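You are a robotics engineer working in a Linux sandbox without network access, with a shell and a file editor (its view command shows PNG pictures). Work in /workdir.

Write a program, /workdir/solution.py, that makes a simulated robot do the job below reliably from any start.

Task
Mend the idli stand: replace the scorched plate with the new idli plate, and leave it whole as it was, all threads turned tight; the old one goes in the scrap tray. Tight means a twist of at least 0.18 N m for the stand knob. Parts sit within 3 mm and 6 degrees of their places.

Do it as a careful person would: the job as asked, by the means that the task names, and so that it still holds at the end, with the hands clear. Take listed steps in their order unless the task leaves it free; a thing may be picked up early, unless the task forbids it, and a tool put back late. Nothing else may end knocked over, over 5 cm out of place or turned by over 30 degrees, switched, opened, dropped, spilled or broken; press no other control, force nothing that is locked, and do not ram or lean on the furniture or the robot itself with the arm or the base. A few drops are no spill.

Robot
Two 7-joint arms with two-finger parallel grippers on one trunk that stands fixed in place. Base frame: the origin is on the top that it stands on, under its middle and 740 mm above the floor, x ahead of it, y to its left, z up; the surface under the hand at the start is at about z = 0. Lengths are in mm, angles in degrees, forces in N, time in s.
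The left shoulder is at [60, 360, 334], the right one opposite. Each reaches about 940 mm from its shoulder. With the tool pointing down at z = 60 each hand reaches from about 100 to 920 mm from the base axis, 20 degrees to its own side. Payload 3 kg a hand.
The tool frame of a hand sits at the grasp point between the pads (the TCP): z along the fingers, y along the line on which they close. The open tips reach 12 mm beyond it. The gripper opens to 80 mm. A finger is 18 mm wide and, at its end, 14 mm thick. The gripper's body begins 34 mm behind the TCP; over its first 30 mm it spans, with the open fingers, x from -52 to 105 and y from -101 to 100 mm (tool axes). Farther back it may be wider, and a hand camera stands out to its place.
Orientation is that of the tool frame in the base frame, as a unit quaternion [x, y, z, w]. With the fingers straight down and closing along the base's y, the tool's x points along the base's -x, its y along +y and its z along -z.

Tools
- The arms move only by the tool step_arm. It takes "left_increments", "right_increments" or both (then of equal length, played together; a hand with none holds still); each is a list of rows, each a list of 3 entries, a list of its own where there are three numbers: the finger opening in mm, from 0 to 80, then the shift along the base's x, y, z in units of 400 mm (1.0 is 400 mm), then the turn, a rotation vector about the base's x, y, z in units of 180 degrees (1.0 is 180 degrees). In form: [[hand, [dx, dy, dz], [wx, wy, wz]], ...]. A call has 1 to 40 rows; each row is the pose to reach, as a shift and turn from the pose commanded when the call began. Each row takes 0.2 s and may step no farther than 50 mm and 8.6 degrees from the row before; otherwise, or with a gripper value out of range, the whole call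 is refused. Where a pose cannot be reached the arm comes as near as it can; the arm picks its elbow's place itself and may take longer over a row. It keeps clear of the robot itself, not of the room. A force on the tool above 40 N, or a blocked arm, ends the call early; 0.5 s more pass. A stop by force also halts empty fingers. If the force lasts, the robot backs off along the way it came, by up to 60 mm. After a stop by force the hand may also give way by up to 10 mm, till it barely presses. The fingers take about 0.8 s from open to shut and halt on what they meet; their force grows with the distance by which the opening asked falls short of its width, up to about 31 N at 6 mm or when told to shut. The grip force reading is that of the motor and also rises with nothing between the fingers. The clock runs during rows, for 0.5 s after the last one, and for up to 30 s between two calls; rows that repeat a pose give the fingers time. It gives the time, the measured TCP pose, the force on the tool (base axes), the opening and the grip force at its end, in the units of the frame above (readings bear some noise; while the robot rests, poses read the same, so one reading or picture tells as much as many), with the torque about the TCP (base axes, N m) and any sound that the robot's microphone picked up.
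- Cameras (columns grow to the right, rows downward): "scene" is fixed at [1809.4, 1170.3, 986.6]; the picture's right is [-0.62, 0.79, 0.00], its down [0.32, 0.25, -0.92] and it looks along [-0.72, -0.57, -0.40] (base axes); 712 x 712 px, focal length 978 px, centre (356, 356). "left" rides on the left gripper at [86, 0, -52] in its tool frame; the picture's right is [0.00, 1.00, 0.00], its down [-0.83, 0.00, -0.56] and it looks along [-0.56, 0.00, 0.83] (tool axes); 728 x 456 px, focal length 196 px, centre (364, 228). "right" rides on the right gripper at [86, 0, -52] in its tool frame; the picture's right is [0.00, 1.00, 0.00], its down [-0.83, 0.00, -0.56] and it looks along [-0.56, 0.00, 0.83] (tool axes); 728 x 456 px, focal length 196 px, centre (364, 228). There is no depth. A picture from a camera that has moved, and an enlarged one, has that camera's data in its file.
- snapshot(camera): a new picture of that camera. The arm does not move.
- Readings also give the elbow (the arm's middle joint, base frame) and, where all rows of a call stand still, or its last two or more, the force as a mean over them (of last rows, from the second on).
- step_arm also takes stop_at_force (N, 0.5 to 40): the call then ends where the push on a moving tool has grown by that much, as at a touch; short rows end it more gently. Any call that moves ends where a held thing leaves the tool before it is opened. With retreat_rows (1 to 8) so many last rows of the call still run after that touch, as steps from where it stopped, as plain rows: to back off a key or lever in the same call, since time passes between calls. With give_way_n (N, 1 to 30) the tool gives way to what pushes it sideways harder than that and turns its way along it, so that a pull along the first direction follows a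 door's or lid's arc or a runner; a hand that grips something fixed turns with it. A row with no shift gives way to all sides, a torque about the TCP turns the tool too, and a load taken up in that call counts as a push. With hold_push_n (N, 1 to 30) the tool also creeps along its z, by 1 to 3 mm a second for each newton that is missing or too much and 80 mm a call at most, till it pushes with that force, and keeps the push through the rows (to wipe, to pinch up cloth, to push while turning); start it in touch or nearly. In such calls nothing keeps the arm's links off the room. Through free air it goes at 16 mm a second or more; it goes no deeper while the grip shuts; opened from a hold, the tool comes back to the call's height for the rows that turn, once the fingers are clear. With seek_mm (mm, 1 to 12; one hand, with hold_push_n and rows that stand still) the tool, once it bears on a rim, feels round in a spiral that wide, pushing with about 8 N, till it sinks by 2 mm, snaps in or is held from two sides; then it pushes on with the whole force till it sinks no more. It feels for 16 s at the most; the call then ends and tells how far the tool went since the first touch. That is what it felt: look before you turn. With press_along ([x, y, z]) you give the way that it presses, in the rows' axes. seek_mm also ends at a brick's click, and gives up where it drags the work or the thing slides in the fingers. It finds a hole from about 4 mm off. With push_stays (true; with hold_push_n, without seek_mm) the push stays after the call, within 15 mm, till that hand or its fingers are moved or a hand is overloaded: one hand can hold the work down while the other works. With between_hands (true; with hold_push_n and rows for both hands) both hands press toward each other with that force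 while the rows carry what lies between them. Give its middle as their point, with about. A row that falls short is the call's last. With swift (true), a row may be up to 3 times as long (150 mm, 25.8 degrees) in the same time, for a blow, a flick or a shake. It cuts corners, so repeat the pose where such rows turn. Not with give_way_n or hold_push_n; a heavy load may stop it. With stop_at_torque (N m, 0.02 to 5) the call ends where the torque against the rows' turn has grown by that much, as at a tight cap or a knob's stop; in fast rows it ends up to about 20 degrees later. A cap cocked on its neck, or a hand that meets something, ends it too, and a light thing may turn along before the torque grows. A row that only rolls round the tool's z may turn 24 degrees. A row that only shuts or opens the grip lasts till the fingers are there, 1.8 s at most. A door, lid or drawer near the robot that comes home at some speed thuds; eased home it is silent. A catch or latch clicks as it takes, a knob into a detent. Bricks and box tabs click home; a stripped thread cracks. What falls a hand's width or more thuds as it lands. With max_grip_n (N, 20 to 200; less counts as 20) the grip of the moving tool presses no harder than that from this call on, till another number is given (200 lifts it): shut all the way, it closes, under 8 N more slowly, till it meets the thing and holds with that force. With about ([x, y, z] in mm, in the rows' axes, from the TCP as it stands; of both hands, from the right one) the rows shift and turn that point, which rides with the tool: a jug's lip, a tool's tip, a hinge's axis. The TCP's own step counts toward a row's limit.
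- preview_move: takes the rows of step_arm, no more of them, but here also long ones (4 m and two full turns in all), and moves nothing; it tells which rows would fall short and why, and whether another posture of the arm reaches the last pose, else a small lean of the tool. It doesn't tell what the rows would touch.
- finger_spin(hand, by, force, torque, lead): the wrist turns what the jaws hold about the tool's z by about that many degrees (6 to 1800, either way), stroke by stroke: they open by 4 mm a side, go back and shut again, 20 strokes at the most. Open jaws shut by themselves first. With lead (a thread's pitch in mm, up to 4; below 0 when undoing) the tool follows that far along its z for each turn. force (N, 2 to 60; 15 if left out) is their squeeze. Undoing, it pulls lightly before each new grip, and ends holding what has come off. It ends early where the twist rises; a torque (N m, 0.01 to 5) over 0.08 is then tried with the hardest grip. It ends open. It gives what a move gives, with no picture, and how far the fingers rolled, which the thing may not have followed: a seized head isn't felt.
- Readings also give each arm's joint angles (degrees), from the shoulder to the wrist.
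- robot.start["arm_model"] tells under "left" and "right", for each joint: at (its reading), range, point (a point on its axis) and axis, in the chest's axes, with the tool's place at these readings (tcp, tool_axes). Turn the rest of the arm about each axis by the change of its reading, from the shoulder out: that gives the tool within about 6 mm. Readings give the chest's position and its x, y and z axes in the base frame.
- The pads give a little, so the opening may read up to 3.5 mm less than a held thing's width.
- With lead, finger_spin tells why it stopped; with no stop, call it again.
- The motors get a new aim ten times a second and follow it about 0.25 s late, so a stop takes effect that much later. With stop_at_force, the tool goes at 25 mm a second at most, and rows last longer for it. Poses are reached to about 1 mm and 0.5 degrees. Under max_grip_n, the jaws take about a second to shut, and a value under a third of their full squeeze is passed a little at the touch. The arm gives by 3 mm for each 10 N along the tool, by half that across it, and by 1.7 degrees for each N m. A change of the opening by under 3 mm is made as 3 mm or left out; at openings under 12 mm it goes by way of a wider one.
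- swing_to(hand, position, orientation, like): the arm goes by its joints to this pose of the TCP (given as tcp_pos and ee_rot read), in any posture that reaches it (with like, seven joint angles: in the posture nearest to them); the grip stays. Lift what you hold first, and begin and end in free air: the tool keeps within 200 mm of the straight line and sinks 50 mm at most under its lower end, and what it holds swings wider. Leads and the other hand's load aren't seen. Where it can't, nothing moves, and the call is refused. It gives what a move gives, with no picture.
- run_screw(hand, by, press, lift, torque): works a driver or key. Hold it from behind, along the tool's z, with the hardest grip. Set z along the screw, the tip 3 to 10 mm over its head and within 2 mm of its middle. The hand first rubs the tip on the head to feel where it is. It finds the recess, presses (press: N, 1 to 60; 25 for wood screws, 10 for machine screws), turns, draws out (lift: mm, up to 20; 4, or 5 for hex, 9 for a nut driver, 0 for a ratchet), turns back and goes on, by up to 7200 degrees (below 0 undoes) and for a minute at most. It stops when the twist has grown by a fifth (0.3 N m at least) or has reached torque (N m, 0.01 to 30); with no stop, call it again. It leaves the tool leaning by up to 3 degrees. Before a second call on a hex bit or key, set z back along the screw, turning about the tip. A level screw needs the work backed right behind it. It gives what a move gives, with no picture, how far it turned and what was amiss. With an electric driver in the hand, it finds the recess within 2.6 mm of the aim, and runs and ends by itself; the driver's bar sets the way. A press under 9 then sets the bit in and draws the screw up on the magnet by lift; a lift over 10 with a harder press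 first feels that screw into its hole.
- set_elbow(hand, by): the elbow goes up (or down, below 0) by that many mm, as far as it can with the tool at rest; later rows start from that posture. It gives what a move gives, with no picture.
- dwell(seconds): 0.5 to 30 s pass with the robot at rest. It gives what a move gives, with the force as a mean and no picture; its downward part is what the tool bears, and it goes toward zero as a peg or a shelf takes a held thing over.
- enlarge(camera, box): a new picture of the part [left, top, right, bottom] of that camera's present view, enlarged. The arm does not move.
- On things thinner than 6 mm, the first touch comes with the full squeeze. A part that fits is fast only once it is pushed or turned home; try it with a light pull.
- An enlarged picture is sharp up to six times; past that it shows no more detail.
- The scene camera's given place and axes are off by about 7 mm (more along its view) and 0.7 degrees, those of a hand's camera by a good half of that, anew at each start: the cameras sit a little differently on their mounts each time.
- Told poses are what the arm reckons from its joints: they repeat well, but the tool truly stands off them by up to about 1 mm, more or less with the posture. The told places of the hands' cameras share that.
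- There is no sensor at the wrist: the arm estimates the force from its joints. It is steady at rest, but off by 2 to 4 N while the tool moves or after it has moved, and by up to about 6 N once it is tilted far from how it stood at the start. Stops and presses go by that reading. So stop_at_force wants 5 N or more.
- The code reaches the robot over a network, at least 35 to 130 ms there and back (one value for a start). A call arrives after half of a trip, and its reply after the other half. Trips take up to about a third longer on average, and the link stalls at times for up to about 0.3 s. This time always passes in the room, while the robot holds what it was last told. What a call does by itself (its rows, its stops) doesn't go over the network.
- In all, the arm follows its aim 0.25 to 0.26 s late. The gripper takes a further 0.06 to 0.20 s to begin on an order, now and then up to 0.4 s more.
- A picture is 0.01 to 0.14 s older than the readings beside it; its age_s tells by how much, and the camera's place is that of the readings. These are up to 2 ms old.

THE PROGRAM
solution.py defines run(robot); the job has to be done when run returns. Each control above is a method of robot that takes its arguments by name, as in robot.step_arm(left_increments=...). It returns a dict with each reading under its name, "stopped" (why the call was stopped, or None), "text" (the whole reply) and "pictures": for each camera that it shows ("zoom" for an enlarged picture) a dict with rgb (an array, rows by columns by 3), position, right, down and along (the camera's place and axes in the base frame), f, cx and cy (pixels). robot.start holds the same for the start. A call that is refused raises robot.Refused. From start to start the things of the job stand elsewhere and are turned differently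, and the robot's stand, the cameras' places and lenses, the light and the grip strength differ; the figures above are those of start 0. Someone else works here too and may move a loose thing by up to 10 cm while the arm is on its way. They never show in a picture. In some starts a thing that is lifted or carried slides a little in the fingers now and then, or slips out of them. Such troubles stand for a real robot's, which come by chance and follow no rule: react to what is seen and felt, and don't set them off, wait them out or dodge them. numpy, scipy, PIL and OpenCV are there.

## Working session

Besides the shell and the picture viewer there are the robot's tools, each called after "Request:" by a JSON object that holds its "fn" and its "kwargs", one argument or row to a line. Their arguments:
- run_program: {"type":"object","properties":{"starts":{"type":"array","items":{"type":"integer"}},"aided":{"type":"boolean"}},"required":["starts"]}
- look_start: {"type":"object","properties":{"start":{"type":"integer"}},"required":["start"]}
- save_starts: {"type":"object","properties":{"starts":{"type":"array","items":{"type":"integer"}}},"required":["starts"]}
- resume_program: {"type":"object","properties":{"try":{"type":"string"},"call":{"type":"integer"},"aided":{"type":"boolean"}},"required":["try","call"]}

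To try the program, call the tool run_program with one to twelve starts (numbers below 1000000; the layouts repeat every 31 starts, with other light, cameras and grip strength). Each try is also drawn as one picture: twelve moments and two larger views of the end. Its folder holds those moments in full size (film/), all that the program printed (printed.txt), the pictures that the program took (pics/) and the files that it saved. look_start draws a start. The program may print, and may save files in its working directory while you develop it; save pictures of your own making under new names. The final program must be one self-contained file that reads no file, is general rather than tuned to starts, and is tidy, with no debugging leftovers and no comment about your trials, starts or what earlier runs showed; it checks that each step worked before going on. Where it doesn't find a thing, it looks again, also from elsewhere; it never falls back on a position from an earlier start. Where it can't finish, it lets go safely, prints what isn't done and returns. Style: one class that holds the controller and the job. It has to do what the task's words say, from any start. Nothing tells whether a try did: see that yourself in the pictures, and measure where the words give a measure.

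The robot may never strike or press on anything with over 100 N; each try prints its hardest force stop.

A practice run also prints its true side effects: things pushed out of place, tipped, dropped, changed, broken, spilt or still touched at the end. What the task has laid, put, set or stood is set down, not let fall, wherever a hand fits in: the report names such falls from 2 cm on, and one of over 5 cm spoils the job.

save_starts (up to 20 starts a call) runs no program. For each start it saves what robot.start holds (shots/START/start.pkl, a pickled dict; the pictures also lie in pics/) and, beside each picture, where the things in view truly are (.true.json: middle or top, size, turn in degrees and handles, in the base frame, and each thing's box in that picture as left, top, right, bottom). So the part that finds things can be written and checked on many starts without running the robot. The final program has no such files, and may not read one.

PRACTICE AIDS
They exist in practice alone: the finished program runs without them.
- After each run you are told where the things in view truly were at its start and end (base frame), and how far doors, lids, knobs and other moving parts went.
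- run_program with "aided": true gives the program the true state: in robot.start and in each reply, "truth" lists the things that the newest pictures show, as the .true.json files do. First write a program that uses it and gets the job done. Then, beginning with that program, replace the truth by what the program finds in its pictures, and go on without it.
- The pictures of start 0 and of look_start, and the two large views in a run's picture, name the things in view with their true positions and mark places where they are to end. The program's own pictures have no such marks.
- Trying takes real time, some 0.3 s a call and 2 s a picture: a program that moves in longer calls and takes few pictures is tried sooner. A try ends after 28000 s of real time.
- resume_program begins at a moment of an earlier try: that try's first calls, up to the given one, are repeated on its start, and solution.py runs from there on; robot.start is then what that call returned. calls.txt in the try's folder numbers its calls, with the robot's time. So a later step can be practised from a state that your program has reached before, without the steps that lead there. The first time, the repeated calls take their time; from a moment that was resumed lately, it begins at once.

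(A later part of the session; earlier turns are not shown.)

```bash
cd /workdir && sed -n 1,420p src.py
```

```text
"""Mend the idli stand: swap its scorched plate for the new one and screw the knob tight again.

Lengths are in mm and angles in degrees; poses are 4 x 4 matrices in the base frame.
A step that goes wrong raises RuntimeError, upon which the robot looks round and tries it again.
"""
import itertools

import cv2
import numpy as np
from scipy.optimize import least_squares
from scipy.spatial.transform import Rotation

SIDE = {'left': 1, 'right': -1}
DOWN = np.diag([-1.0, 1.0, -1.0])

# The parts; heights count from the underside of each.
PLATE_RADIUS, FACE_TOP, RIM_TOP, HUB_BOTTOM, HUB_TOP = 80, 13.8, 22, 12, 42
LEVELS, FIRST_SEAT, SPACING, STAGGER, ROD_TOP = 4, 18, 30, 60, 164
KNOB_RADIUS, NECK_RADIUS, KNOB_HEIGHT, KNOB_SEAT = 14.4, 9.7, 26, 150
THREAD_LENGTH, THREAD_ANGLE = 6, 6 * 360
TRAY_SIZE, TRAY_FLOOR, TRAY_TOP = 210, 4, 28
HUB_WIDTH, KNOB_WIDTH, EDGE_WIDTH = (18, 24), (23, 36), (0.7, 14)  # the least and most that the shut fingers read on each

# The way of working.
LEAN = 42           # a hand on a hub leans so far that the rod passes in front of it
LOWEST_ON_ROD = 66.7  # any lower, and the rod's tip meets the camera's bracket
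UPRIGHT_CAMERA = 34  # at this lean the hand's camera looks straight down
PAD_MIDDLE, GRIP_DEPTH, KNOB_GRIP = 3, 6, 17
ROLLS = 75, 45, 22.5  # how far the wrist rolls either way on the knob: the most that it has room for
TIPPING = 50, -30   # from one lean to the other the hand turns a knob on the table by nearly a quarter
SCOOP = 44          # banked so far, the open hand gets one fingertip down to the table
WIGGLE = 25         # turning the knob so far on the rod's tip lets it slip on
HOVER, HIGH = 220, 380
KNOB_ROOM = 45      # bare table round a place for the knob
TALLEST = 280       # height granted to whatever else stands on the table
FARTHEST = 780      # a wall may stand behind the table: the hand goes no farther ahead
NEAREST = -50       # nor does it go after what seems to lie behind the robot
HUB_SHUT = 12       # this opening squeezes a hub fully, but leaves the rod free if the plate slips out
PUSH = 15           # N on the knob, so that the table holds the stand against the twist
TIGHT = 0.32        # N m, with a margin over the 0.18 asked for
NIP = 7.5           # the last of the thread is taken in turns of this size
BEARING_ANGLE = 300  # screwed on so far, the knob bears the stand
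CREEP = 5           # the round foot creeps about so far with the knob that is run off
MOST_STEPS, MOST_TROUBLES = 60, 10
CELL, MAP_HALF, SURVEYED = 5, 900, 650  # the map's grid and half width; how far from the middle things are looked for
LAYER = 10          # tall things are mapped in layers of this height
STAND, KNOB, NEW, SCORCHED = 'stand', 'knob', 'new plate', 'scorched plate'

# Balls (x, y, z, radius) that fill the hand and wrist, in the tool frame.
HAND_BALLS = np.array([(0, y, -62, 32) for y in (-72, -36, 0, 36, 72)]
                      + [(93, 0, -69, 22), (55, 0, -84, 12), (-40, 0, -66, 22),
                         (0, 0, -115, 46), (0, 0, -160, 48), (0, 0, -215, 50)], float)


def turn(axis, degrees):
    return Rotation.from_rotvec(np.multiply.outer(degrees, np.eye(3)['xyz'.index(axis)]), degrees=True).as_matrix()


def rotvec(rotation):
    return Rotation.from_matrix(rotation).as_rotvec(degrees=True)


def pose(position=(0, 0, 0), rotation=np.eye(3)):
    """A pose, or a stack of them."""
    T = np.zeros(np.broadcast_shapes(np.shape(position)[:-1], np.shape(rotation)[:-2]) + (4, 4))
    T[..., :3, :3], T[..., :3, 3], T[..., 3, 3] = rotation, position, 1
    return T


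def tool_pose(position, yaw, lean, bank=0):
    """The fingers point down; the hand then leans toward `yaw` from them, or banks to the right of that."""
    return pose(position, turn('z', yaw) @ turn('y', lean) @ turn('x', bank) @ DOWN)


def scoop_pose(side, out=71, z=48, bank=SCOOP):
    """The hand banked toward +x, with the finger of one side below the other."""
    return tool_pose((out, 0, z), 90 * side, 0, bank * side)


def transfers(source, goals, turns, leans, yaws=np.arange(-180, 180, 15)):
    """All pairs of a grip at the source and a drop at a goal, with the first and the last lean."""
    yaw, goal, twist = (a.ravel() for a in np.meshgrid(yaws, np.arange(len(goals)), turns))
    return np.stack([tool_pose(source, yaw, leans[0]), tool_pose(np.array(goals)[goal], yaw + twist, leans[-1])], 1)


def nudge(v):
    return pose(v[:3], Rotation.from_rotvec(v[3:], degrees=True).as_matrix())


def at_height(T, z):
    T = T.copy()
    T[..., 2, 3] = z
    return T


def apply(T, points):
    """Points given in a frame, or in each of a stack of frames, as points of the base frame."""
    shift = T[:3, 3] if T.ndim == 2 else T[..., None, :3, 3]
    return np.asarray(points, float) @ np.swapaxes(T[..., :3, :3], -1, -2) + shift


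def apart(A, B):
    return np.linalg.norm(A[..., :2, 3] - B[..., :2, 3], axis=-1)


def alike(A, B):
    return apart(A, B) < 50 and abs(A - B)[:3, :3].max() < 0.3


def yaw_of(T):
    return np.degrees(np.arctan2(-T[..., 0, 1], T[..., 1, 1]))


def heading_of(vector):
    return np.degrees(np.arctan2(vector[..., 1], vector[..., 0]))


def tilt_of(T):
    return np.degrees(np.arccos(np.clip(T[2, 2], -1, 1)))


def wrap(angle, period=360):
    return (angle + period / 2) % period - period / 2


def polar(radius, angle):
    return np.stack([radius * np.cos(np.radians(angle)), radius * np.sin(np.radians(angle))], -1)


def spread(points, gap):
    """Those of the points, taken in their order, that keep a gap from each other."""
    kept = []
    while len(points):
        kept.append(points[0])
        points = points[np.linalg.norm(points - points[0], axis=1) > gap]
    return kept


def outline(circles):
    """Points and outward normals on level circles given as (x, y, z, radius, count)."""
    points, normals = [], []
    for x, y, z, radius, count in circles:
        normals.append(np.c_[polar(1, (np.arange(count) + 0.5) * 360 / count), np.zeros(count)])
        points.append([x, y, z] + radius * normals[-1])
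    return np.vstack(points), np.vstack(normals)


CUPS = [(*polar(46, a), FACE_TOP, 28.5, 30) for a in (0, 120, 240)]
HOLES = [(*polar(r, a + b), FACE_TOP, 3.28, 10)
         for a in (60, 180, 300) for r, b in ((45, 0), (62, -9.75), (62, 9.75))]
RIM = [(0, 0, RIM_TOP, PLATE_RADIUS, 48), (0, 0, RIM_TOP, PLATE_RADIUS - 1.5, 24)]
HUB = [(0, 0, HUB_TOP, 11, 16), (0, 0, HUB_TOP, 4.65, 8)]
FACE, FLAT, PLATE = outline(CUPS + HOLES), outline(CUPS + HOLES + RIM), outline(CUPS + HOLES + RIM + HUB)
UNDERSIDE = outline(CUPS + HOLES + [(0, 0, FACE_TOP, 78.3, 48), (0, 0, FACE_TOP, 79.7, 24), (0, 0, FACE_TOP, 5.5, 24)])
RIM_UNDERSIDE = outline([(0, 0, HUB_BOTTOM, PLATE_RADIUS, 24)])[0]
OVERTURN = pose((0, 0, FACE_TOP + HUB_BOTTOM), turn('x', 180))  # puts a plate's underside where its face was
KNOB_PARTS = (outline([(0, 0, -7.5, KNOB_RADIUS, 24), (0, 0, 7, KNOB_RADIUS, 24), (0, 0, 9, 1, 4)])[0],
              outline([(0, 0, -17, NECK_RADIUS, 24), (0, 0, -7.5, NECK_RADIUS, 24)])[0])
KNOB_RESTS = ([pose((0, 0, 17)), pose((0, 0, 9), turn('x', 180))]  # upright, upside down, and on its side
              + [pose((0, 0, KNOB_RADIUS), turn('z', a) @ turn('y', 90)) for a in range(0, 360, 10)])
FOOT = outline([(0, 0, 2, 60.5, 90)])
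MIDDLE = pose((300, 0, 0))
SIDESTEPS = pose(np.vstack([(0, 0, 0), outline([(0, 0, 0, 1.4, 6), (0, 0, 0, 2.8, 10)])[0]]))  # to feel for a bore's middle

# The middles of balls of 20 mm radius that fill what is carried, from the TCP.
NO_LOAD, KNOB_LOAD = np.zeros((0, 3)), np.array([(0, 0, -10)])
PLATE_LOAD, HANGING_LOAD = outline([(0, 0, -20, 60, 8)])[0], outline([(0, 0, -180, 100, 8)])[0]

AHEAD = {hand: tool_pose((500, 260 * side, 480), 0, 0) for hand, side in SIDE.items()}
ASIDE = {hand: tool_pose((280, 740 * side, 480), 60 * side, 0) for hand, side in SIDE.items()}
PARKED = {hand: tool_pose((100, 1020 * side, 420), 86 * side, 0) for hand, side in SIDE.items()}


class IdliStandMender:
    def __init__(self, robot):
        self.robot = robot
        self.readings = dict(robot.start)
        self.opening = dict.fromkeys(SIDE, 80)
        self.arms = {hand: {key: np.array(value, float) for key, value in robot.start['arm_model'][hand].items()}
                     for hand in SIDE}
        self.chest = pose(robot.start['chest position'], np.transpose(robot.start['chest axes']))
        self.camera_error = {hand: np.eye(4) for hand in SIDE}
        self.calibrated = set()
        self.blank_view = {}
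        for hand in SIDE:
            view = self.as_view(hand, robot.start['pictures'][hand])
            self.blank_view[hand] = dict(view, camera=np.linalg.inv(self.tcp(hand)) @ view['camera'])
        self.table_colour = {}
        self.free = self.tall_distance = None
        self.stand = self.top = self.tray = None   # the stand's foot, its top plate, the scrap tray
        self.home = None                           # the top plate's first pose
        self.put_backs = 0                         # tries at taking the stand back there
        self.stack = ['plate %d' % (level + 1) for level in range(LEVELS)]
        self.wanted = list(self.stack)
        self.yaws = []                             # the lowest plate's yaw, as each plate of the stack implied it
        self.lag = 0                               # how far the foot has turned without its plates
        self.count = None                          # plates on the stand when it was last seen
        self.top_scorched = False
        self.screwed = THREAD_ANGLE                # how far the knob is turned onto its thread; None while it is off
        self.knob_hemmed_in = False                # plates are being taken off to get at the knob
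        self.twist_reached = None
        self.inspected = False
        self.missing = None                        # the thing that is in the hand, or lost
        self.blocked = []
        self.lying = {}                            # name: pose, of the loose things on the table
        self.hand = None                           # the hand at work
        self.refuge = None                         # tool pose in which what is held can be set down
        self.cruise = HOVER                        # the height at which the present route is travelled

    # ------------------------------------------------------------------ moving

    def call(self, control, **arguments):
        reply = getattr(self.robot, control)(**arguments)
        self.readings.update(reply)
        return reply

    def tcp(self, hand):
        return pose(self.readings[hand + '_tcp_pos'], Rotation.from_quat(self.readings[hand + '_ee_rot']).as_matrix())

    def rows(self, hand, poses):
        here = self.tcp(hand)
        return {hand + '_increments': [[self.opening[hand], ((T[:3, 3] - here[:3, 3]) / 400).tolist(),
                                        (rotvec(T[:3, :3] @ here[:3, :3].T) / 180).tolist()] for T in poses]}

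    def between(self, hand, A, B, share, arc=True):
        """The pose part way from A to B, on a line that is straight or that bends round the shoulder."""
        position = A[..., :3, 3] + share * (B[..., :3, 3] - A[..., :3, 3])
        if arc:
            shoulder = self.shoulder(hand)
            a, b, line = ((spot[..., :2] - shoulder) @ [1, 1j] for spot in (A[..., 3], B[..., 3], position))
            bend = a * (b / a) ** share
            position[..., :2] = shoulder + polar(np.maximum(abs(line), np.minimum(abs(bend), 300)), np.angle(bend, deg=True))
        whole = rotvec(B[..., :3, :3] @ np.swapaxes(A[..., :3, :3], -1, -2))
        return pose(position, Rotation.from_rotvec(share * whole, degrees=True).as_matrix() @ A[..., :3, :3])

    def move(self, goal, step=45, arc=False, touch=None, slack=15):
        """Ease the working hand to a pose; with `touch` (N), return whether it met something."""
        hand, start = self.hand, self.tcp(self.hand)
        samples = np.array([self.between(hand, start, goal, s, arc)[:3, 3] for s in np.linspace(0, 1, 21)])
        length = 20 * np.linalg.norm(np.diff(samples, axis=0), axis=1).max()
        angle = np.linalg.norm(rotvec(goal[:3, :3] @ start[:3, :3].T))
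        count = int(max(length / step, angle / 8.2) * np.pi / 2) + 1
        poses = [self.between(hand, start, goal, np.sin(np.pi / 2 * (i + 1) / count) ** 2, arc) for i in range(count)]
        options = {'stop_at_force': touch} if touch else {}
        for first in range(0, count, 40):
            stopped = self.call('step_arm', **self.rows(hand, poses[first:first + 40]), **options)['stopped']
            if stopped and touch and 'force on the tool' in stopped:
                return True
            if stopped:
                raise RuntimeError('the %s hand %s' % (hand, stopped))
        if np.linalg.norm(self.tcp(hand)[:3, 3] - goal[:3, 3]) > slack:
            raise RuntimeError('the %s hand fell short of its goal' % hand)
        return False

    def settle(self, goal):
        """Take out what error is left after a move in free air."""
        for _ in range(3):
            self.call('dwell', seconds=0.5)
            miss = np.linalg.inv(goal) @ self.tcp(self.hand)
            if np.linalg.norm(miss[:3, 3]) < 0.4 and np.linalg.norm(rotvec(miss[:3, :3])) < 0.3:
                return
            self.move(goal)

    def lift(self, z, **options):
        return self.move(at_height(self.tcp(self.hand), z), **options)

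    def cross(self, goal, step=30):
        """Go over to hover above a pose, at the height that the route calls for."""
        if self.tcp(self.hand)[2, 3] < self.cruise - 10:
            self.lift(self.cruise, step=step)
        self.move(at_height(goal, self.cruise), step, arc=True)
        if self.cruise > HOVER:
            self.lift(HOVER, step=step)
        self.call('dwell', seconds=0.5)

    def in_reach(self, poses):
        return 'every row is in reach' in self.robot.preview_move(**self.rows(self.hand, poses))['text']

    def ways_up(self, z):
        """Ways from here to a height: straight up, then the roomiest that turn first and veer to the table's middle."""
        here = self.tcp(self.hand)
        yield [at_height(here, z)]
        yaw, share = (a.ravel() for a in np.meshgrid(np.arange(-90, 91, 15), (0, 0.3, 0.6, 1)))
        turned = pose(here[:3, 3], turn('z', yaw) @ here[:3, :3])
        goals = pose(np.outer(share, (MIDDLE - here)[:3, 3] * (1, 1, 0))) @ at_height(turned, z)
        ways = np.stack([turned, at_height(turned, max(here[2, 3], HOVER - 20)), goals], 1)
        joints, merit = np.tile(self.readings[self.hand + '_joint angles'], (len(ways), 1)), -abs(yaw) / 5 - 20 * share
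        for T in ways.swapaxes(0, 1):
            joints, margin = self.track(self.hand, joints, T, 8)
            merit += margin
        yield from ways[np.argsort(-merit)[:20]]

    def rise(self, z):
        """Take the empty hand up, keeping clear of the robot."""
        way = next(filter(self.in_reach, self.ways_up(z)), None)
        if way is not None:
            for T in way:
                self.move(T, 35)
        elif self.tcp(self.hand)[2, 3] < HOVER - 25 or not self.swing_to(AHEAD[self.hand]):
            self.lift(z, step=35)

    def set_fingers(self, opening):
        self.opening[self.hand] = opening
        self.call('step_arm', **self.rows(self.hand, [self.tcp(self.hand)]))

    def roll(self, angle, step, **options):
        """Turn the tool about its own axis, clockwise as seen from behind; return how far it got."""
        start, count = self.tcp(self.hand), int(abs(angle) / step) + 1
        poses = [start @ pose(rotation=turn('z', angle * (i + 1) / count)) for i in range(count)]
        poses = [start] * (3 if 'hold_push_n' in options else 0) + poses
        stopped = self.call('step_arm', **self.rows(self.hand, poses), **options)['stopped']
        if stopped:
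            raise RuntimeError('the %s hand %s' % (self.hand, stopped))
        return rotvec(start[:3, :3].T @ self.tcp(self.hand)[:3, :3])[2]

    def holds(self, width):
        return width[0] < self.readings[self.hand + '_gripper_width'] < width[1]

    def check_held(self, width, name):
        if not self.holds(width):
            raise RuntimeError('the %s has slipped out' % name)

    def swing_to(self, goal, joints=None):
        """Go to a pose by the joints; return whether there is such a way."""
        if joints is None:
            options, margin = self.postures(self.hand, goal[None])
            joints = options[0, margin[0].argmax()]
        way = self.forward(self.hand, np.linspace(self.readings[self.hand + '_joint angles'], joints, 12))[0]
        ahead = (apply(way, HAND_BALLS[:, :3])[..., 0] + HAND_BALLS[:, 3]).max(1)
        if ahead.max() > max(FARTHEST, ahead[0]):
            return False
        try:
            reply = self.call('swing_to', hand=self.hand, position=goal[:3, 3].tolist(), like=joints.tolist(),
                              orientation=Rotation.from_matrix(goal[:3, :3]).as_quat().tolist())
        except self.robot.Refused:
            return False
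        if reply['stopped']:
            raise RuntimeError('the %s hand %s' % (self.hand, reply['stopped']))
        return True

    def swing(self, hand, goal, joints=None):
        """Take an empty hand up and over to a pose high above the table; return whether it got there."""
        self.hand = hand
        if apart(self.tcp(hand), PARKED[hand]) < 50:
            self.move(ASIDE[hand], arc=True)
        if self.tcp(hand)[2, 3] < HIGH - 10:
            self.rise(HIGH)
        return self.swing_to(goal, joints) or self.swing_to(AHEAD[hand]) and self.swing_to(goal, joints)

    def park(self, hand):
        """Stretch an arm out to its side, clear of the table and of the other arm."""
        if apart(self.tcp(hand), PARKED[hand]) > 20:
            if not self.swing(hand, ASIDE[hand]):
                raise RuntimeError('the %s arm cannot get out of the way' % hand)
            self.move(PARKED[hand], arc=True)

    def take_turn(self, hand):
        self.park(next(other for other in SIDE if other != hand))
        self.hand = hand

    # ------------------------------------------------------------------ planning

    def shoulder(self, hand):
        return apply(self.chest, self.arms[hand]['point'][0])[:2]

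    def forward(self, hand, joints):
        """Tool poses, and the joints' points and axes, for rows of joint angles."""
        arm, T = self.arms[hand], np.tile(self.chest, (len(joints), 1, 1))
        points, axes = [], []
        for angle, point, axis in zip((joints - arm['at']).T, arm['point'], arm['axis']):
            points.append(T[:, :3, :3] @ point + T[:, :3, 3])
            axes.append(T[:, :3, :3] @ axis)
            rotation = Rotation.from_rotvec(np.outer(angle, axis), degrees=True).as_matrix()
            T = T @ pose(point - rotation @ point, rotation)
        return T @ pose(arm['tcp'], arm['tool_axes'].T), np.stack(points, 1), np.stack(axes, 1)

    def track(self, hand, joints, goals, rounds=3, load=NO_LOAD):
        """Lead the joints to the goals as the arm would; return them with the margin that is left."""
        low, high = self.arms[hand]['range'].T
        for left in range(rounds, -1, -1):
            T, points, axes = self.forward(hand, joints)
            miss = np.c_[(goals[:, :3, 3] - T[:, :3, 3]) / 300,
                         np.radians(rotvec(goals[:, :3, :3] @ T[:, :3, :3].transpose(0, 2, 1)))]
            if left:
                J = np.dstack([np.cross(axes, T[:, None, :3, 3] - points) / 300, axes])
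                change = np.degrees(J @ np.linalg.solve(J.transpose(0, 2, 1) @ J + 0.003 * np.eye(6), miss[..., None]))
                change = change[..., 0] / np.maximum(1, abs(change).max(1) / 30)
                joints = np.clip(joints + change, low, high)
        margin = np.minimum(self.clearance(hand, T, points, axes, load), 3 * np.minimum(joints - low, high - joints).min(1))
        return joints, np.where(np.linalg.norm(miss, axis=1) < 0.01, np.minimum(margin, 45), -99)

    def clearance(self, hand, T, points, axes, load):
        """Least distance of the arm and its load from the robot and from what stands about."""
        def beside(start, end, radius):
            line = np.subtract(end, start)
            share = np.clip((balls - start) @ line / (line @ line), 0, 1)
            return np.linalg.norm(balls - start - share[..., None] * line, axis=-1) - radius

        def over(distance, top):
            return np.hypot(np.maximum(distance, 0), np.maximum(balls[..., 2] - top, 0))

        elbow, wrist = points[:, 3], points[:, 4]
        forearm = wrist - axes[:, 4] * np.sum((wrist - elbow) * axes[:, 4], 1, keepdims=True)
        arm = [(points[:, 1] + points[:, 2]) / 2, points[:, 2], elbow + 45 * axes[:, 3], elbow - 45 * axes[:, 3],
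               0.7 * forearm + 0.3 * wrist, 0.35 * forearm + 0.65 * wrist, wrist + 55 * axes[:, 5], wrist - 55 * axes[:, 5]]
        balls = np.concatenate([np.stack(arm, 1), apply(T, HAND_BALLS[:, :3]), load + T[:, None, :3, 3]], 1)
        radii = np.r_[np.full(len(arm), 58), HAND_BALLS[:, 3], np.full(len(load), 20)]
        x, y = self.shoulder(hand)
        own_base = np.minimum(beside((x + 24, y, 0), (x + 24, y, 340), 81), beside((x - 56, y, 350), (x + 56, y, 350), 66))
        own_base[:, :5] = np.inf
        trunk = [beside((0, 0, 110), (-190, 0, 1000), 18), beside((-80, 0, 0), (30, 0, 0), 89)]
        other_arm = [beside((x + 24, -y, 0), (x + 24, -y, 340), 81), beside((x - 56, -y, 350), (x + 56, -y, 350), 100),
                     beside((x, -y, 334), (x, -1.5 * y, 620), 80)]
        gaps = np.min([own_base, *trunk, *other_arm], 0)
        guarded = np.arange(len(radii)) < len(arm) + len(HAND_BALLS)  # what the robot keeps clear of itself by itself
        gaps = [np.maximum(gaps, guarded * (gaps + radii + 25) / 2), FARTHEST - balls[..., 0]]
        if self.tall_distance is not None:
            gaps.append(over(self.from_tall(balls), TALLEST))
            away = np.linalg.norm(balls[..., :2] - self.stand[:2, 3], axis=-1)
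            stand = np.minimum(over(away - PLATE_RADIUS, self.seat(len(self.stack) - 1) + RIM_TOP), over(away - 15, ROD_TOP))
```

```bash
cd /workdir && sed -n 420,860p src.py
```

```text
            stand = np.minimum(over(away - PLATE_RADIUS, self.seat(len(self.stack) - 1) + RIM_TOP), over(away - 15, ROD_TOP))
            gaps.append(np.where(((apart(T, self.stand) > 30) & (len(load) == 0))[:, None], stand, np.inf))
        return (np.min(gaps, 0) - radii).min(1)

    def from_tall(self, points):
        """How far points are from the nearest tall thing, at their own height."""
        cell = np.clip((points[..., :2] + MAP_HALF) // CELL, 0, 2 * MAP_HALF // CELL).astype(int)
        layer = np.clip(points[..., 2] // LAYER, 0, len(self.tall_distance) - 1).astype(int)
        return self.tall_distance[layer, cell[..., 1], cell[..., 0]]

    def from_robot(self, spots):
        """How far spots of the table are from the trunk or the nearer shoulder."""
        return np.linalg.norm(spots[:, None] - [(0, 0), *map(self.shoulder, SIDE)], axis=2).min(1)

    def postures(self, hand, goals, swivels=(0, -30, 30, -60, 60)):
        """For each goal, postures with the elbow swung aside by about those angles, and their margins."""
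        side, swivel = SIDE[hand], np.tile(swivels, len(goals))
        goals = np.repeat(goals, len(swivels), 0)
        bearing = heading_of(goals[:, :2, 3] - 210 * goals[:, :2, 2] - self.shoulder(hand))
        seeds = np.tile([0.0, 10, 0, 115, 0, 60, 0], (len(goals), 1))
        seeds[:, 0], seeds[:, 2] = -side * (bearing + swivel), 0.8 * side * swivel
        seeds[:, 6] = wrap(side * (yaw_of(goals) - bearing) + 45) - 45
        joints, margin = self.track(hand, seeds, goals, 25)
        return joints.reshape(-1, len(swivels), 7), (margin - abs(joints[:, 2]) / 10).reshape(-1, len(swivels))

    def legs(self, hand, grip, drop, roll):
        """The way from the grip to the drop and up from there, as (tool pose, whether the load is carried across).

        The rolls on the knob allow for the stand's creeping toward the other arm; a tilted plate tips the hand.
        """
        def rolled(T):
            return [T @ pose(rotation=turn('z', a)) for a in (roll / 2, roll, 0, -roll / 2, -roll, 0)]

        over_grip, over_drop = at_height(grip, self.cruise), at_height(drop, self.cruise)
        crept = pose((*polar(roll / 10, heading_of(self.shoulder(hand) * (1, -1) - self.stand[:2, 3])), roll / 10)) @ drop
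        way = [(T, False) for T in (rolled(grip) if roll and apart(grip, self.stand).max() < 30 else [])]
        for name, plate in self.lying.items():
            if name != KNOB and 8 < tilt_of(plate) < 90 and apart(grip, plate).max() < 40:
                tipped = self.hub_grip(plate, grip, GRIP_DEPTH)
                way.append((tipped, False))
                way += [(self.between(hand, pose((0, 0, 60)) @ tipped, over_grip, s), False) for s in (0, 0.3, 0.7)]
        way += [(self.between(hand, grip, over_grip, s), False) for s in (0.5, 1)]
        way += [(self.between(hand, over_grip, over_drop, s), True) for s in np.arange(1, 11) / 10]
        way += [(self.between(hand, over_drop, drop, s), False) for s in (0.5, 1)]
        way += [(T, False) for T in (rolled(crept) if roll and apart(drop, self.stand).max() < 30 else [])]
        return way + [(over_drop, False), (at_height(drop, HIGH), False)]

    def routes(self, pairs, load, roll):
        """The pairs of grip and drop that an arm has a clear way for, best first, as (hand, joints, grip, drop)."""
        found = []
        grips, index = np.unique(pairs[:, 0], axis=0, return_inverse=True)
        for hand in SIDE:
            joints, margin = self.postures(hand, grips)
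            pair, posture = np.nonzero(((margin > 0) & (margin >= np.sort(margin, 1)[:, -2:-1]))[index.ravel()])
            if not len(pair):
                continue
            grip, drop = pairs[pair, 0], pairs[pair, 1]
            joints, margin = self.track(hand, joints[index.ravel()[pair], posture], grip, 0)
            for T, carried in self.legs(hand, grip, drop, roll):
                alive = margin > 0
                if alive.any():
                    joints[alive], left = self.track(hand, joints[alive], T[alive], load=load if carried else NO_LOAD)
                    margin[alive] = np.minimum(margin[alive], left)
            effort = apart(grip, drop) + abs(wrap(yaw_of(drop) - yaw_of(grip))) + 2 * abs(joints[:, 2]) + abs(joints[:, 4])
            merit = margin - effort / 30 + 4 * (hand == self.hand)
            found += [(merit[i], hand, joints[i], grip[i], drop[i]) for i in np.nonzero(margin > 0)[0]]
        return [route[1:] for route in sorted(found, key=lambda route: -route[0])]

    def set_out(self, choices, load=NO_LOAD, roll=0, heights=(HOVER, HIGH)):
        """Choose a route that the arm confirms and hover over its far end; return (grip, drop), or None.

        The choices are stacks of such pairs; they and the heights to travel at come in order of preference.
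        """
        for self.cruise, pairs in itertools.product(heights, filter(len, choices)):
            failed = []
            for hand, joints, grip, drop in self.routes(pairs, load, roll):
                if any(sum(other == hand and alike(end, T) for other, T in failed) > 1 for end in (grip, drop)):
                    continue
                self.take_turn(hand)
                way = [T for T, _ in self.legs(hand, grip, drop, roll)][::-1] + [grip]
                if not self.swing(hand, way[0], joints):
                    failed.append((hand, drop))
                elif not self.in_reach(way):
                    failed.append((hand, grip if self.in_reach(way[:len(way) // 2]) else drop))
                else:
                    self.lift(self.cruise)
                    self.call('dwell', seconds=0.5)
                    return grip, drop
                if len(failed) > 12:
                    break
        return None

    def stopovers(self, spots, goal, lean, load, roll=0):
        """Those of the spots from which the arms have the most ways on to the goal."""
        if not len(spots):
            return spots
        self.cruise = HOVER
        pairs = np.concatenate([transfers(spot, [goal], (-60, 0, 60), [lean], np.arange(-180, 180, 30)) for spot in spots])
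        starts = [grip[:3, 3] for _, _, grip, _ in self.routes(pairs, load, roll)]
        spots, counts = np.unique(np.reshape(starts, (-1, 3)), axis=0, return_counts=True)
        return spots[counts > counts.max(initial=0) / 3]

    def room(self, points, handled=None, above=0):
        """How far points are from the things on the table that reach up to a height, but for the one being handled."""
        taken = [(self.tray, 0.65 * TRAY_SIZE, TRAY_TOP)] + [(T, 20, HUB_TOP) for T in self.blocked]
        taken += [] if handled == STAND else [(self.stand, PLATE_RADIUS + 25, HUB_TOP)]
        taken += [(T, 40 if name == KNOB else PLATE_RADIUS + self.overlap(T), HUB_TOP)
                  for name, T in self.lying.items() if name != handled]
        return np.min([np.where(above > top, np.inf, np.linalg.norm(points[..., :2] - T[:2, 3], axis=-1) - size)
                       for T, size, top in taken], 0)

    def has_room(self, poses, handled):
        """For each tool pose, whether a hand that comes so low keeps off the other things."""
        balls, radii = apply(poses, HAND_BALLS[:, :3]), HAND_BALLS[:, 3]
        return (self.room(balls, handled, balls[..., 2] - radii - 4) > radii).all(-1)

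    def with_room(self, pairs, handled):
        return pairs[self.has_room(pairs, handled).all(1)]

    # ------------------------------------------------------------------ seeing

    def as_view(self, hand, picture):
        told = pose(picture['position'], Rotation.from_matrix(
            np.transpose([picture['right'], picture['down'], picture['along']])).as_matrix())
        return {'hand': hand, 'image': np.log(np.float32(picture['rgb']) + 20), 'f': picture['f'], 'told': told,
                'centre': np.array([picture['cx'], picture['cy']]) - 0.5, 'camera': told @ self.camera_error[hand]}

    def look(self, point=None, radius=None):
        """The working hand's view: all of it, or enlarged round a point; None if that is out of sight."""
        hand = self.hand
        if point is None:
            return self.as_view(hand, self.robot.snapshot(camera=hand)['pictures'][hand])
        view = self.blank_view[hand]
        view = dict(view, camera=self.tcp(hand) @ view['camera'] @ self.camera_error[hand])
        size = np.array(view['image'].shape[1::-1])
        if (abs(self.project(view, point) - size / 2) > size / 2).any():
            return None
        ring = np.clip(self.project(view, outline([(*point, radius, 16)])[0]), 0, size)
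        half = size / 2 * np.clip((np.ptp(ring, axis=0) / size).max(), 1 / 6, 1)
        middle = np.clip((ring.min(0) + ring.max(0)) / 2, half, size - half)
        box = np.r_[middle - half, middle + half].round().astype(int).tolist()
        return self.as_view(hand, self.robot.enlarge(camera=hand, box=box)['pictures']['zoom'])

    @staticmethod
    def project(view, points):
        local = apply(np.linalg.inv(view['camera']), points)
        return view['centre'] + view['f'] * local[..., :2] / np.maximum(local[..., 2:], 1e-3)

    @staticmethod
    def sample(image, pixels, how=cv2.INTER_LINEAR):
        return cv2.remap(image, np.float32(np.clip(pixels, -99, 9999)), None, how, borderValue=(np.nan,) * 4)

    def flatten(self, view, frame, half, step):
        """The picture as it lies on the xy plane of a frame, and the coordinates of its rows and columns."""
        ticks = np.arange(-round(half / step), round(half / step) + 1) * step
        x, y = np.meshgrid(ticks, ticks)
        blur = 0.4 * step * view['f'] / np.linalg.norm(view['camera'][:3, 3] - frame[:3, 3])
        pixels = self.project(view, apply(frame, np.dstack([x, y, 0 * x])))
        return self.sample(cv2.GaussianBlur(view['image'], (0, 0), blur), pixels), ticks

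    @staticmethod
    def edges(image):
        """Gradients with their angle doubled, so that either contrast counts alike; and their noise level."""
        gradient = cv2.Sobel(image, -1, 1, 0) + 1j * cv2.Sobel(image, -1, 0, 1)
        field = (gradient ** 2).sum(2)
        return np.nan_to_num(field), np.nanmedian(np.r_[abs(field).ravel(), 0]) + 1e-4

    def match(self, view, guess, reach, model, count=1, step=1.5):
        """The places near the guess, in its plane, where the model's outline lies best on edges."""
        points, normals = model
        frame = guess @ pose((0, 0, points[0, 2]))
        size = int(100 / step)
        flat, ticks = self.flatten(view, frame, reach + size * step, step)
        field, noise = self.edges(flat)
        field = field / (abs(field) + 6 * noise + 0.1)
        field = cv2.GaussianBlur(np.float32(np.dstack([field.real, field.imag])), (0, 0), 0.7)
        eye = apply(np.linalg.inv(frame), view['camera'][:3, 3])
        grow = eye[2] / (eye[2] - points[:, 2:] + points[0, 2])
        yaws = np.arange(-60, 60, 5) if model is FLAT else [0]
        scores = []
        for yaw in yaws:
            spots = eye[:2] + (points @ turn('z', yaw)[:2].T - eye[:2]) * grow
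            column, row = np.clip(np.round(spots / step).astype(int) + size, 0, 2 * size).T
            way = (normals @ turn('z', yaw).T @ [1, 1j, 0]) ** 2
            kernel = np.zeros((2 * size + 1, 2 * size + 1, 2), np.float32)
            np.add.at(kernel, (row, column), np.c_[way.real, way.imag] / len(way))
            scores.append(cv2.matchTemplate(field, kernel, cv2.TM_CCORR))
        scores, ticks, found = np.array(scores), ticks[size:-size], []
        for _ in range(count):
            k, row, column = np.unravel_index(scores.argmax(), scores.shape)
            found.append((scores.max(), guess @ pose((ticks[column], ticks[row], 0), turn('z', yaws[k]))))
            scores[:, np.hypot(ticks[:, None] - ticks[row], ticks - ticks[column]) < 60] = -1
        return found

    def fit(self, view, T, model, spans, freedom=6):
        """Draw the model's outline onto ever nearer edges; return its pose and the share that lies on one."""
        points, normals = model
        scale = view['f'] / np.linalg.norm(view['camera'][:3, 3] - T[:3, 3])
        field, noise = self.edges(cv2.GaussianBlur(view['image'], (0, 0), 0.8))
        field = np.float32(np.dstack([field.real, field.imag]))
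        for span in spans:
            span = max(span * scale, 1.5)
            pixels = self.project(view, apply(T, points))
            along = self.project(view, apply(T, points + 0.01 * np.cross([0, 0, 1], normals))) - pixels
            across = along[:, ::-1] * [1, -1] / (np.linalg.norm(along, axis=1, keepdims=True) + 1e-12)
            offsets = np.arange(-span, span + 0.01, 0.2)
            values = np.nan_to_num(self.sample(field, pixels[:, None] + offsets[:, None] * across[:, None], cv2.INTER_CUBIC))
            values = (values @ [1, 1j]) * np.conj(across @ [1, 1j])[:, None] ** 2
            inner = values.real[:, 1:-1]
            peaks = ((inner >= values.real[:, 2:]) & (inner > values.real[:, :-2]) & (inner > 3 * noise)
                     & (inner > abs(values.imag[:, 1:-1])))
            seen = peaks.any(1)
            if seen.sum() < 12:
                return T, 0
            best = (peaks * abs(inner) ** 0.25 * np.exp(-(offsets[1:-1] / span) ** 2)).argmax(1)
            targets = pixels + offsets[1:-1][best, None] * across

            def miss(v):
                moved = T @ nudge(np.pad(v, (0, 6 - freedom)))
                return np.sum((self.project(view, apply(moved, points[seen])) - targets[seen]) * across[seen], 1)

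            result = least_squares(miss, np.zeros(freedom), loss='cauchy', f_scale=span / 4, max_nfev=12)
            T = T @ nudge(np.pad(result.x, (0, 6 - freedom)))
        return T, np.sum(abs(result.fun) < span / 2) / len(points)

    def find_plate(self, view, guess, reach, shifts=((0, 0), (8, 0), (-8, 0), (16, 0), (-16, 0))):
        """The pose of a plate near the guess, or None; `shifts` are changes of height and pitch to try."""
        best, best_share = None, 0.33
        for rise, pitch in shifts if view else ():
            start = guess @ pose((0, 0, rise + HUB_TOP), turn('y', pitch)) @ pose((0, 0, -HUB_TOP))
            T = self.match(view, start, reach, FLAT)[0][1]
            T = self.fit(view, T, FACE, (5, 4, 3, 2, 1.5, 1))[0]
            T, share = self.fit(view, T, PLATE, (1, 0.7, 0.5))
            if share > best_share:
                best, best_share = T, share
            if share > 0.5:
                break
        return best

    def find_loose_plate(self, view, guess, reach):
        """As find_plate, for a plate on the table, which may lie upside down."""
        T = self.find_plate(view, guess @ OVERTURN if tilt_of(guess) > 90 else guess, reach)
        if T is not None and T[2, 3] > 10:
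            face = self.fit(view, T, FACE, (3, 2, 1.5, 1, 0.7))[0]
            underside, share = self.fit(view, face, UNDERSIDE, (1, 0.7, 0.5))
            if share > self.fit(view, face, PLATE, (1, 0.7, 0.5))[1]:
                return underside @ OVERTURN
        return T

    def find_foot(self, view, guess, reach):
        """The pose of the bare stand, by the change of colour round it where no loose plate covers that; or None."""
        if view is None:
            return None
        view = dict(view, image=self.chroma(view['image']))
        T = self.match(view, guess, reach, FOOT)[0][1]
        shown = np.ones(len(FOOT[0]), bool)
        for name, other in self.lying.items():
            shown &= (name == KNOB) | (apart(pose(apply(T, FOOT[0])), other) > PLATE_RADIUS + 3)
        if shown.mean() < 0.45:
            return None
        T, share = self.fit(view, T, [part[shown] for part in FOOT], (3, 2, 1.5), 2)
        return T if share > 0.55 else None

    def grey_spots(self, view):
        """Grey patches on the table that are round, dark and of the knob's size, as (likeness, pose)."""
        flat, ticks = self.flatten(view, at_height(MIDDLE, KNOB_RADIUS), SURVEYED + 50, 2.5)
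        off = self.chroma(flat) - self.table_colour[view['hand']]
        grey, found = np.uint8((off[..., 1] > 0.3) & (off[..., 0] < 0.13)), []
        for contour in cv2.findContours(grey, cv2.RETR_EXTERNAL, cv2.CHAIN_APPROX_NONE)[0]:
            patch = cv2.drawContours(np.zeros_like(grey), [contour], 0, 1, -1)
            spots = ticks[np.argwhere(patch)[:, ::-1]]
            if len(spots) > 20 and np.median(flat[patch > 0, 1]) < np.nanmedian(flat[..., 1]) - 0.3:
                radii = 2 * np.sqrt(np.linalg.eigvalsh(np.cov(spots.T)))
                found.append((1 - abs(radii / KNOB_RADIUS - 1).max(), pose((*MIDDLE[:2, 3] + spots.mean(0), 0))))
        return [spot for spot in found if spot[0] > 0.5]

    @staticmethod
    def slopes(image, blur):
        image = cv2.GaussianBlur(np.float32(image), (0, 0), blur)
        return np.nan_to_num(np.dstack([cv2.Sobel(image, -1, 1, 0), cv2.Sobel(image, -1, 0, 1)]))

    def find_knob(self, view, guess, reach):
        """The knob near the guess, by its dark silhouette: the spot under its head, with z along its axis; or None."""
        if view is None:
            return None
        for reach, step in ((reach, 1), (6, 0.4)):
            frame, size = pose(guess[:3, 3] + (0, 0, KNOB_RADIUS)), int(32 / step)
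            flat, ticks = self.flatten(view, frame, reach + size * step, step)
            field = self.slopes(flat[..., :2].mean(2), 0.8) / step
            field /= np.linalg.norm(field, axis=2, keepdims=True) + 0.6
            eye, scores = (view['camera'] - frame)[:3, 3], []
            for rest in KNOB_RESTS:
                silhouette = np.full((2 * size + 1, 2 * size + 1), 255, np.uint8)
                for part in KNOB_PARTS:
                    rays = apply(rest, part) - (0, 0, KNOB_RADIUS) - eye
                    spots = (eye - rays * eye[2] / rays[:, 2:])[:, :2] / step + size
                    cv2.fillConvexPoly(silhouette, cv2.convexHull(np.int32(16 * spots)), 0, shift=4)
                kernel = self.slopes(silhouette, 0.7)
                scores.append(cv2.matchTemplate(field, kernel / np.linalg.norm(kernel, axis=2).sum(), cv2.TM_CCORR))
            k, row, column = np.unravel_index(np.argmax(scores), np.shape(scores))
            guess = pose(guess[:3, 3] + (ticks[size + column], ticks[size + row], 0), KNOB_RESTS[k][:3, :3])
        if np.max(scores) < 0.5:
            return None
        return guess if k > 1 else pose(guess[:3, 3], turn('x', 180 * self.shows_bore(view, guess)))

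    def shows_bore(self, view, knob):
        """Whether the end of the knob that is up has a hole in it: a dark spot, with brighter ground all round."""
        flat = self.flatten(view, pose(knob[:3, 3] + (0, 0, KNOB_HEIGHT)), 10, 1)[0].mean(2)
        ground = np.min([np.roll(flat, shift, (0, 1)) for shift in polar(5, np.arange(0, 360, 45)).round().astype(int)], 0)
        return (ground - flat)[5:-5, 5:-5].max() > 0.25

    @staticmethod
    def chroma(image):
        return image[..., [0, 2]] - image[..., 1:2]

    def is_table(self, view, flat, redder=0.13):
        off = self.chroma(flat) - self.table_colour[view['hand']]
        return (off[..., 0] > -0.13) & (off[..., 0] < redder) & (abs(off[..., 1]) < 0.28)

    def find_tray(self, view, guess, reach):
        """The pose of the tray as a red patch that spans a square of its size, with the table round it; or None."""
        flat, ticks = self.flatten(view, at_height(guess, TRAY_TOP - 4), reach + TRAY_SIZE, 3)
        red = np.uint8(self.chroma(flat)[..., 0] - self.table_colour[view['hand']][0] > 0.35)
        red = cv2.morphologyEx(red, cv2.MORPH_OPEN, np.ones((3, 3)))
        best, best_share = None, 0.55
        for contour in cv2.findContours(red, cv2.RETR_EXTERNAL, cv2.CHAIN_APPROX_SIMPLE)[0]:
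            middle, sides, angle = cv2.minAreaRect(contour)
            corners = cv2.boxPoints((middle, np.add(sides, 12).tolist(), angle))
            share = self.is_table(view, self.sample(flat, np.linspace(corners, np.roll(corners, 1, 0))), 0.25).mean()
            if share > best_share and np.all(abs(3 * np.array(sides) - TRAY_SIZE) < 20):
                best, best_share = pose((*guess[:2, 3] + ticks[0] + 3 * np.array(middle), TRAY_FLOOR)), share
        return best

    def is_scorched(self, view, plate):
        """Steel is much greyer than the table; a scorched plate is at least as warm in colour."""
        flat = self.flatten(view, plate @ pose((0, 0, FACE_TOP)), 50, 2)[0]
        return np.nanmedian((self.chroma(flat) - self.table_colour[view['hand']]) @ [1, -1]) > -0.09

    # ------------------------------------------------------------------ getting to know the table

    @staticmethod
    def seat(level):
        return FIRST_SEAT + SPACING * level

    def overviews(self):
        """Wide views of the table from one place after another; the first two cover all of it."""
        for x, y, yaw in ((400, 125, 0), (330, 480, 45), (500, 0, 0), (300, 60, -30)):
            for hand, side in SIDE.items():
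                self.take_turn(hand)
                if self.swing(hand, tool_pose((x, side * y, HIGH), side * yaw, UPRIGHT_CAMERA)):
                    view = self.look()
                    if hand not in self.table_colour:
                        self.learn_table_colour(view)
                    yield view

    def learn_table_colour(self, view):
        colours = self.chroma(self.flatten(view, MIDDLE, 400, 5)[0][:, 45:115]).reshape(-1, 2)
        colours = colours[np.isfinite(colours).all(1)]
        counts, red, blue = np.histogram2d(*colours.T, bins=(np.arange(-1, 1.5, 0.05), np.arange(-2, 1, 0.1)))
        i, j = np.unravel_index(cv2.blur(counts, (3, 3)).argmax(), counts.shape)
        self.table_colour[view['hand']] = np.median(colours[(abs(colours - (red[i], blue[j])) < (0.15, 0.3)).all(1)], 0)

    def go_over(self, point, hands=SIDE, yaw=None, z=HIGH):
        """Bring a camera as nearly over a point as an arm comfortably can, if asked at about that yaw."""
        ticks = np.arange(-240, 241, 60)
        dx, dy, yaws = (a.ravel() for a in np.meshgrid(ticks, ticks, np.arange(-180, 180, 30)))
        goals = tool_pose(np.c_[point[0] + dx, point[1] + dy, np.full(len(dx), z)], yaws, UPRIGHT_CAMERA)
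        goals[:, :2, 3] += polar(42, yaws)
        options = []
        for hand in hands:
            joints, margin = self.postures(hand, goals, [0])
            cost = np.hypot(dx, dy) + 10 * (45 - margin[:, 0]) + abs(joints[:, 0, 4]) - 30 * (hand == self.hand)
            cost += 0 if yaw is None else 3 * abs(wrap(yaws - yaw))
            options += [(cost[i], hand, goals[i], joints[i, 0]) for i in np.argsort(cost)[:4]]
        for _, hand, goal, joints in sorted(options, key=lambda option: option[0]):
            self.take_turn(hand)
            if self.swing(hand, at_height(goal, HIGH), joints):
                if z < HIGH:
                    self.lift(z)
                return self.call('dwell', seconds=0.5)
        raise RuntimeError('no arm gets a view of %s' % np.round(point[:2]))

    def search(self, what, suspects, confirm, views=()):
        """Go over each place on the table that a wide view suggests till `confirm` finds the thing there."""
        def on_table(guess):
            clear = self.tall_distance is None or self.from_tall(guess[:, 3]) > 0
            return clear and NEAREST < guess[0, 3] < FARTHEST - PLATE_RADIUS

        seen = []
        for batch in itertools.chain([views], ([view] for view in self.overviews())):
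            hints = sorted((hint for view in batch for hint in suspects(view)), key=lambda hint: -hint[0])
            for guess in [guess for _, guess in hints if on_table(guess)][:4]:
                if sum(apart(guess, other) < 30 for other in seen) < 2:
                    seen.append(guess)
                    found = confirm(guess)
                    if found is not None:
                        return found
        raise RuntimeError('the %s is nowhere to be seen' % what)

    def search_stand(self, views=()):
        def suspects(view):
            if not self.stack:
                return self.match(view, MIDDLE, SURVEYED, FOOT, 3, 2.5)
            return self.match(view, at_height(MIDDLE, self.seat(len(self.stack) - 1)), SURVEYED, FLAT, 2, 2.5)

        def confirm(guess):
            self.go_over(guess[:2, 3])
            return self.see_stand(guess, 40)

        return self.search(STAND, suspects, confirm, views)

    def search_plate(self, views=()):
        """The pose of a plate on the table that is none of those already known."""
        def unknown(T):
            known = [other for name, other in self.lying.items() if name != KNOB]
            return all(apart(T, other) > 70 for other in known + [self.stand])

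        def suspects(view):
            return [hint for hint in self.match(view, at_height(MIDDLE, 3), SURVEYED + 50, FLAT, 6, 2.5) if unknown(hint[1])]

        def confirm(guess):
            outward = (guess - self.stand)[:2, 3] / apart(guess, self.stand)
            self.go_over(guess[:2, 3] + outward * max(0, 190 - apart(guess, self.stand)))
            plate = self.find_loose_plate(self.look(apply(guess, (0, 0, FACE_TOP)), 125), guess, 30)
            return plate if plate is not None and unknown(plate) and plate[2, 3] < 60 else None

        return self.search('plate', suspects, confirm, views)

    def search_knob(self):
        """Note where the knob is: on the rod, on the top plate, or on the table; begin over the stand."""
        def confirm(guess):
            self.go_over(guess[:2, 3])
            return self.find_knob(self.look(guess[:3, 3], 70), guess, 30)

        view = self.look((*self.stand[:2, 3], ROD_TOP), 110)
        if self.find_knob(view, at_height(self.stand, KNOB_SEAT + THREAD_LENGTH), 3) is not None:
            self.screwed = self.screwed or 0
        else:
            knob = self.find_knob(view, at_height(self.stand, self.top[2, 3] + 6), 65)
            self.screwed = None
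            self.lying[KNOB] = self.search(KNOB, self.grey_spots, confirm) if knob is None else knob
```

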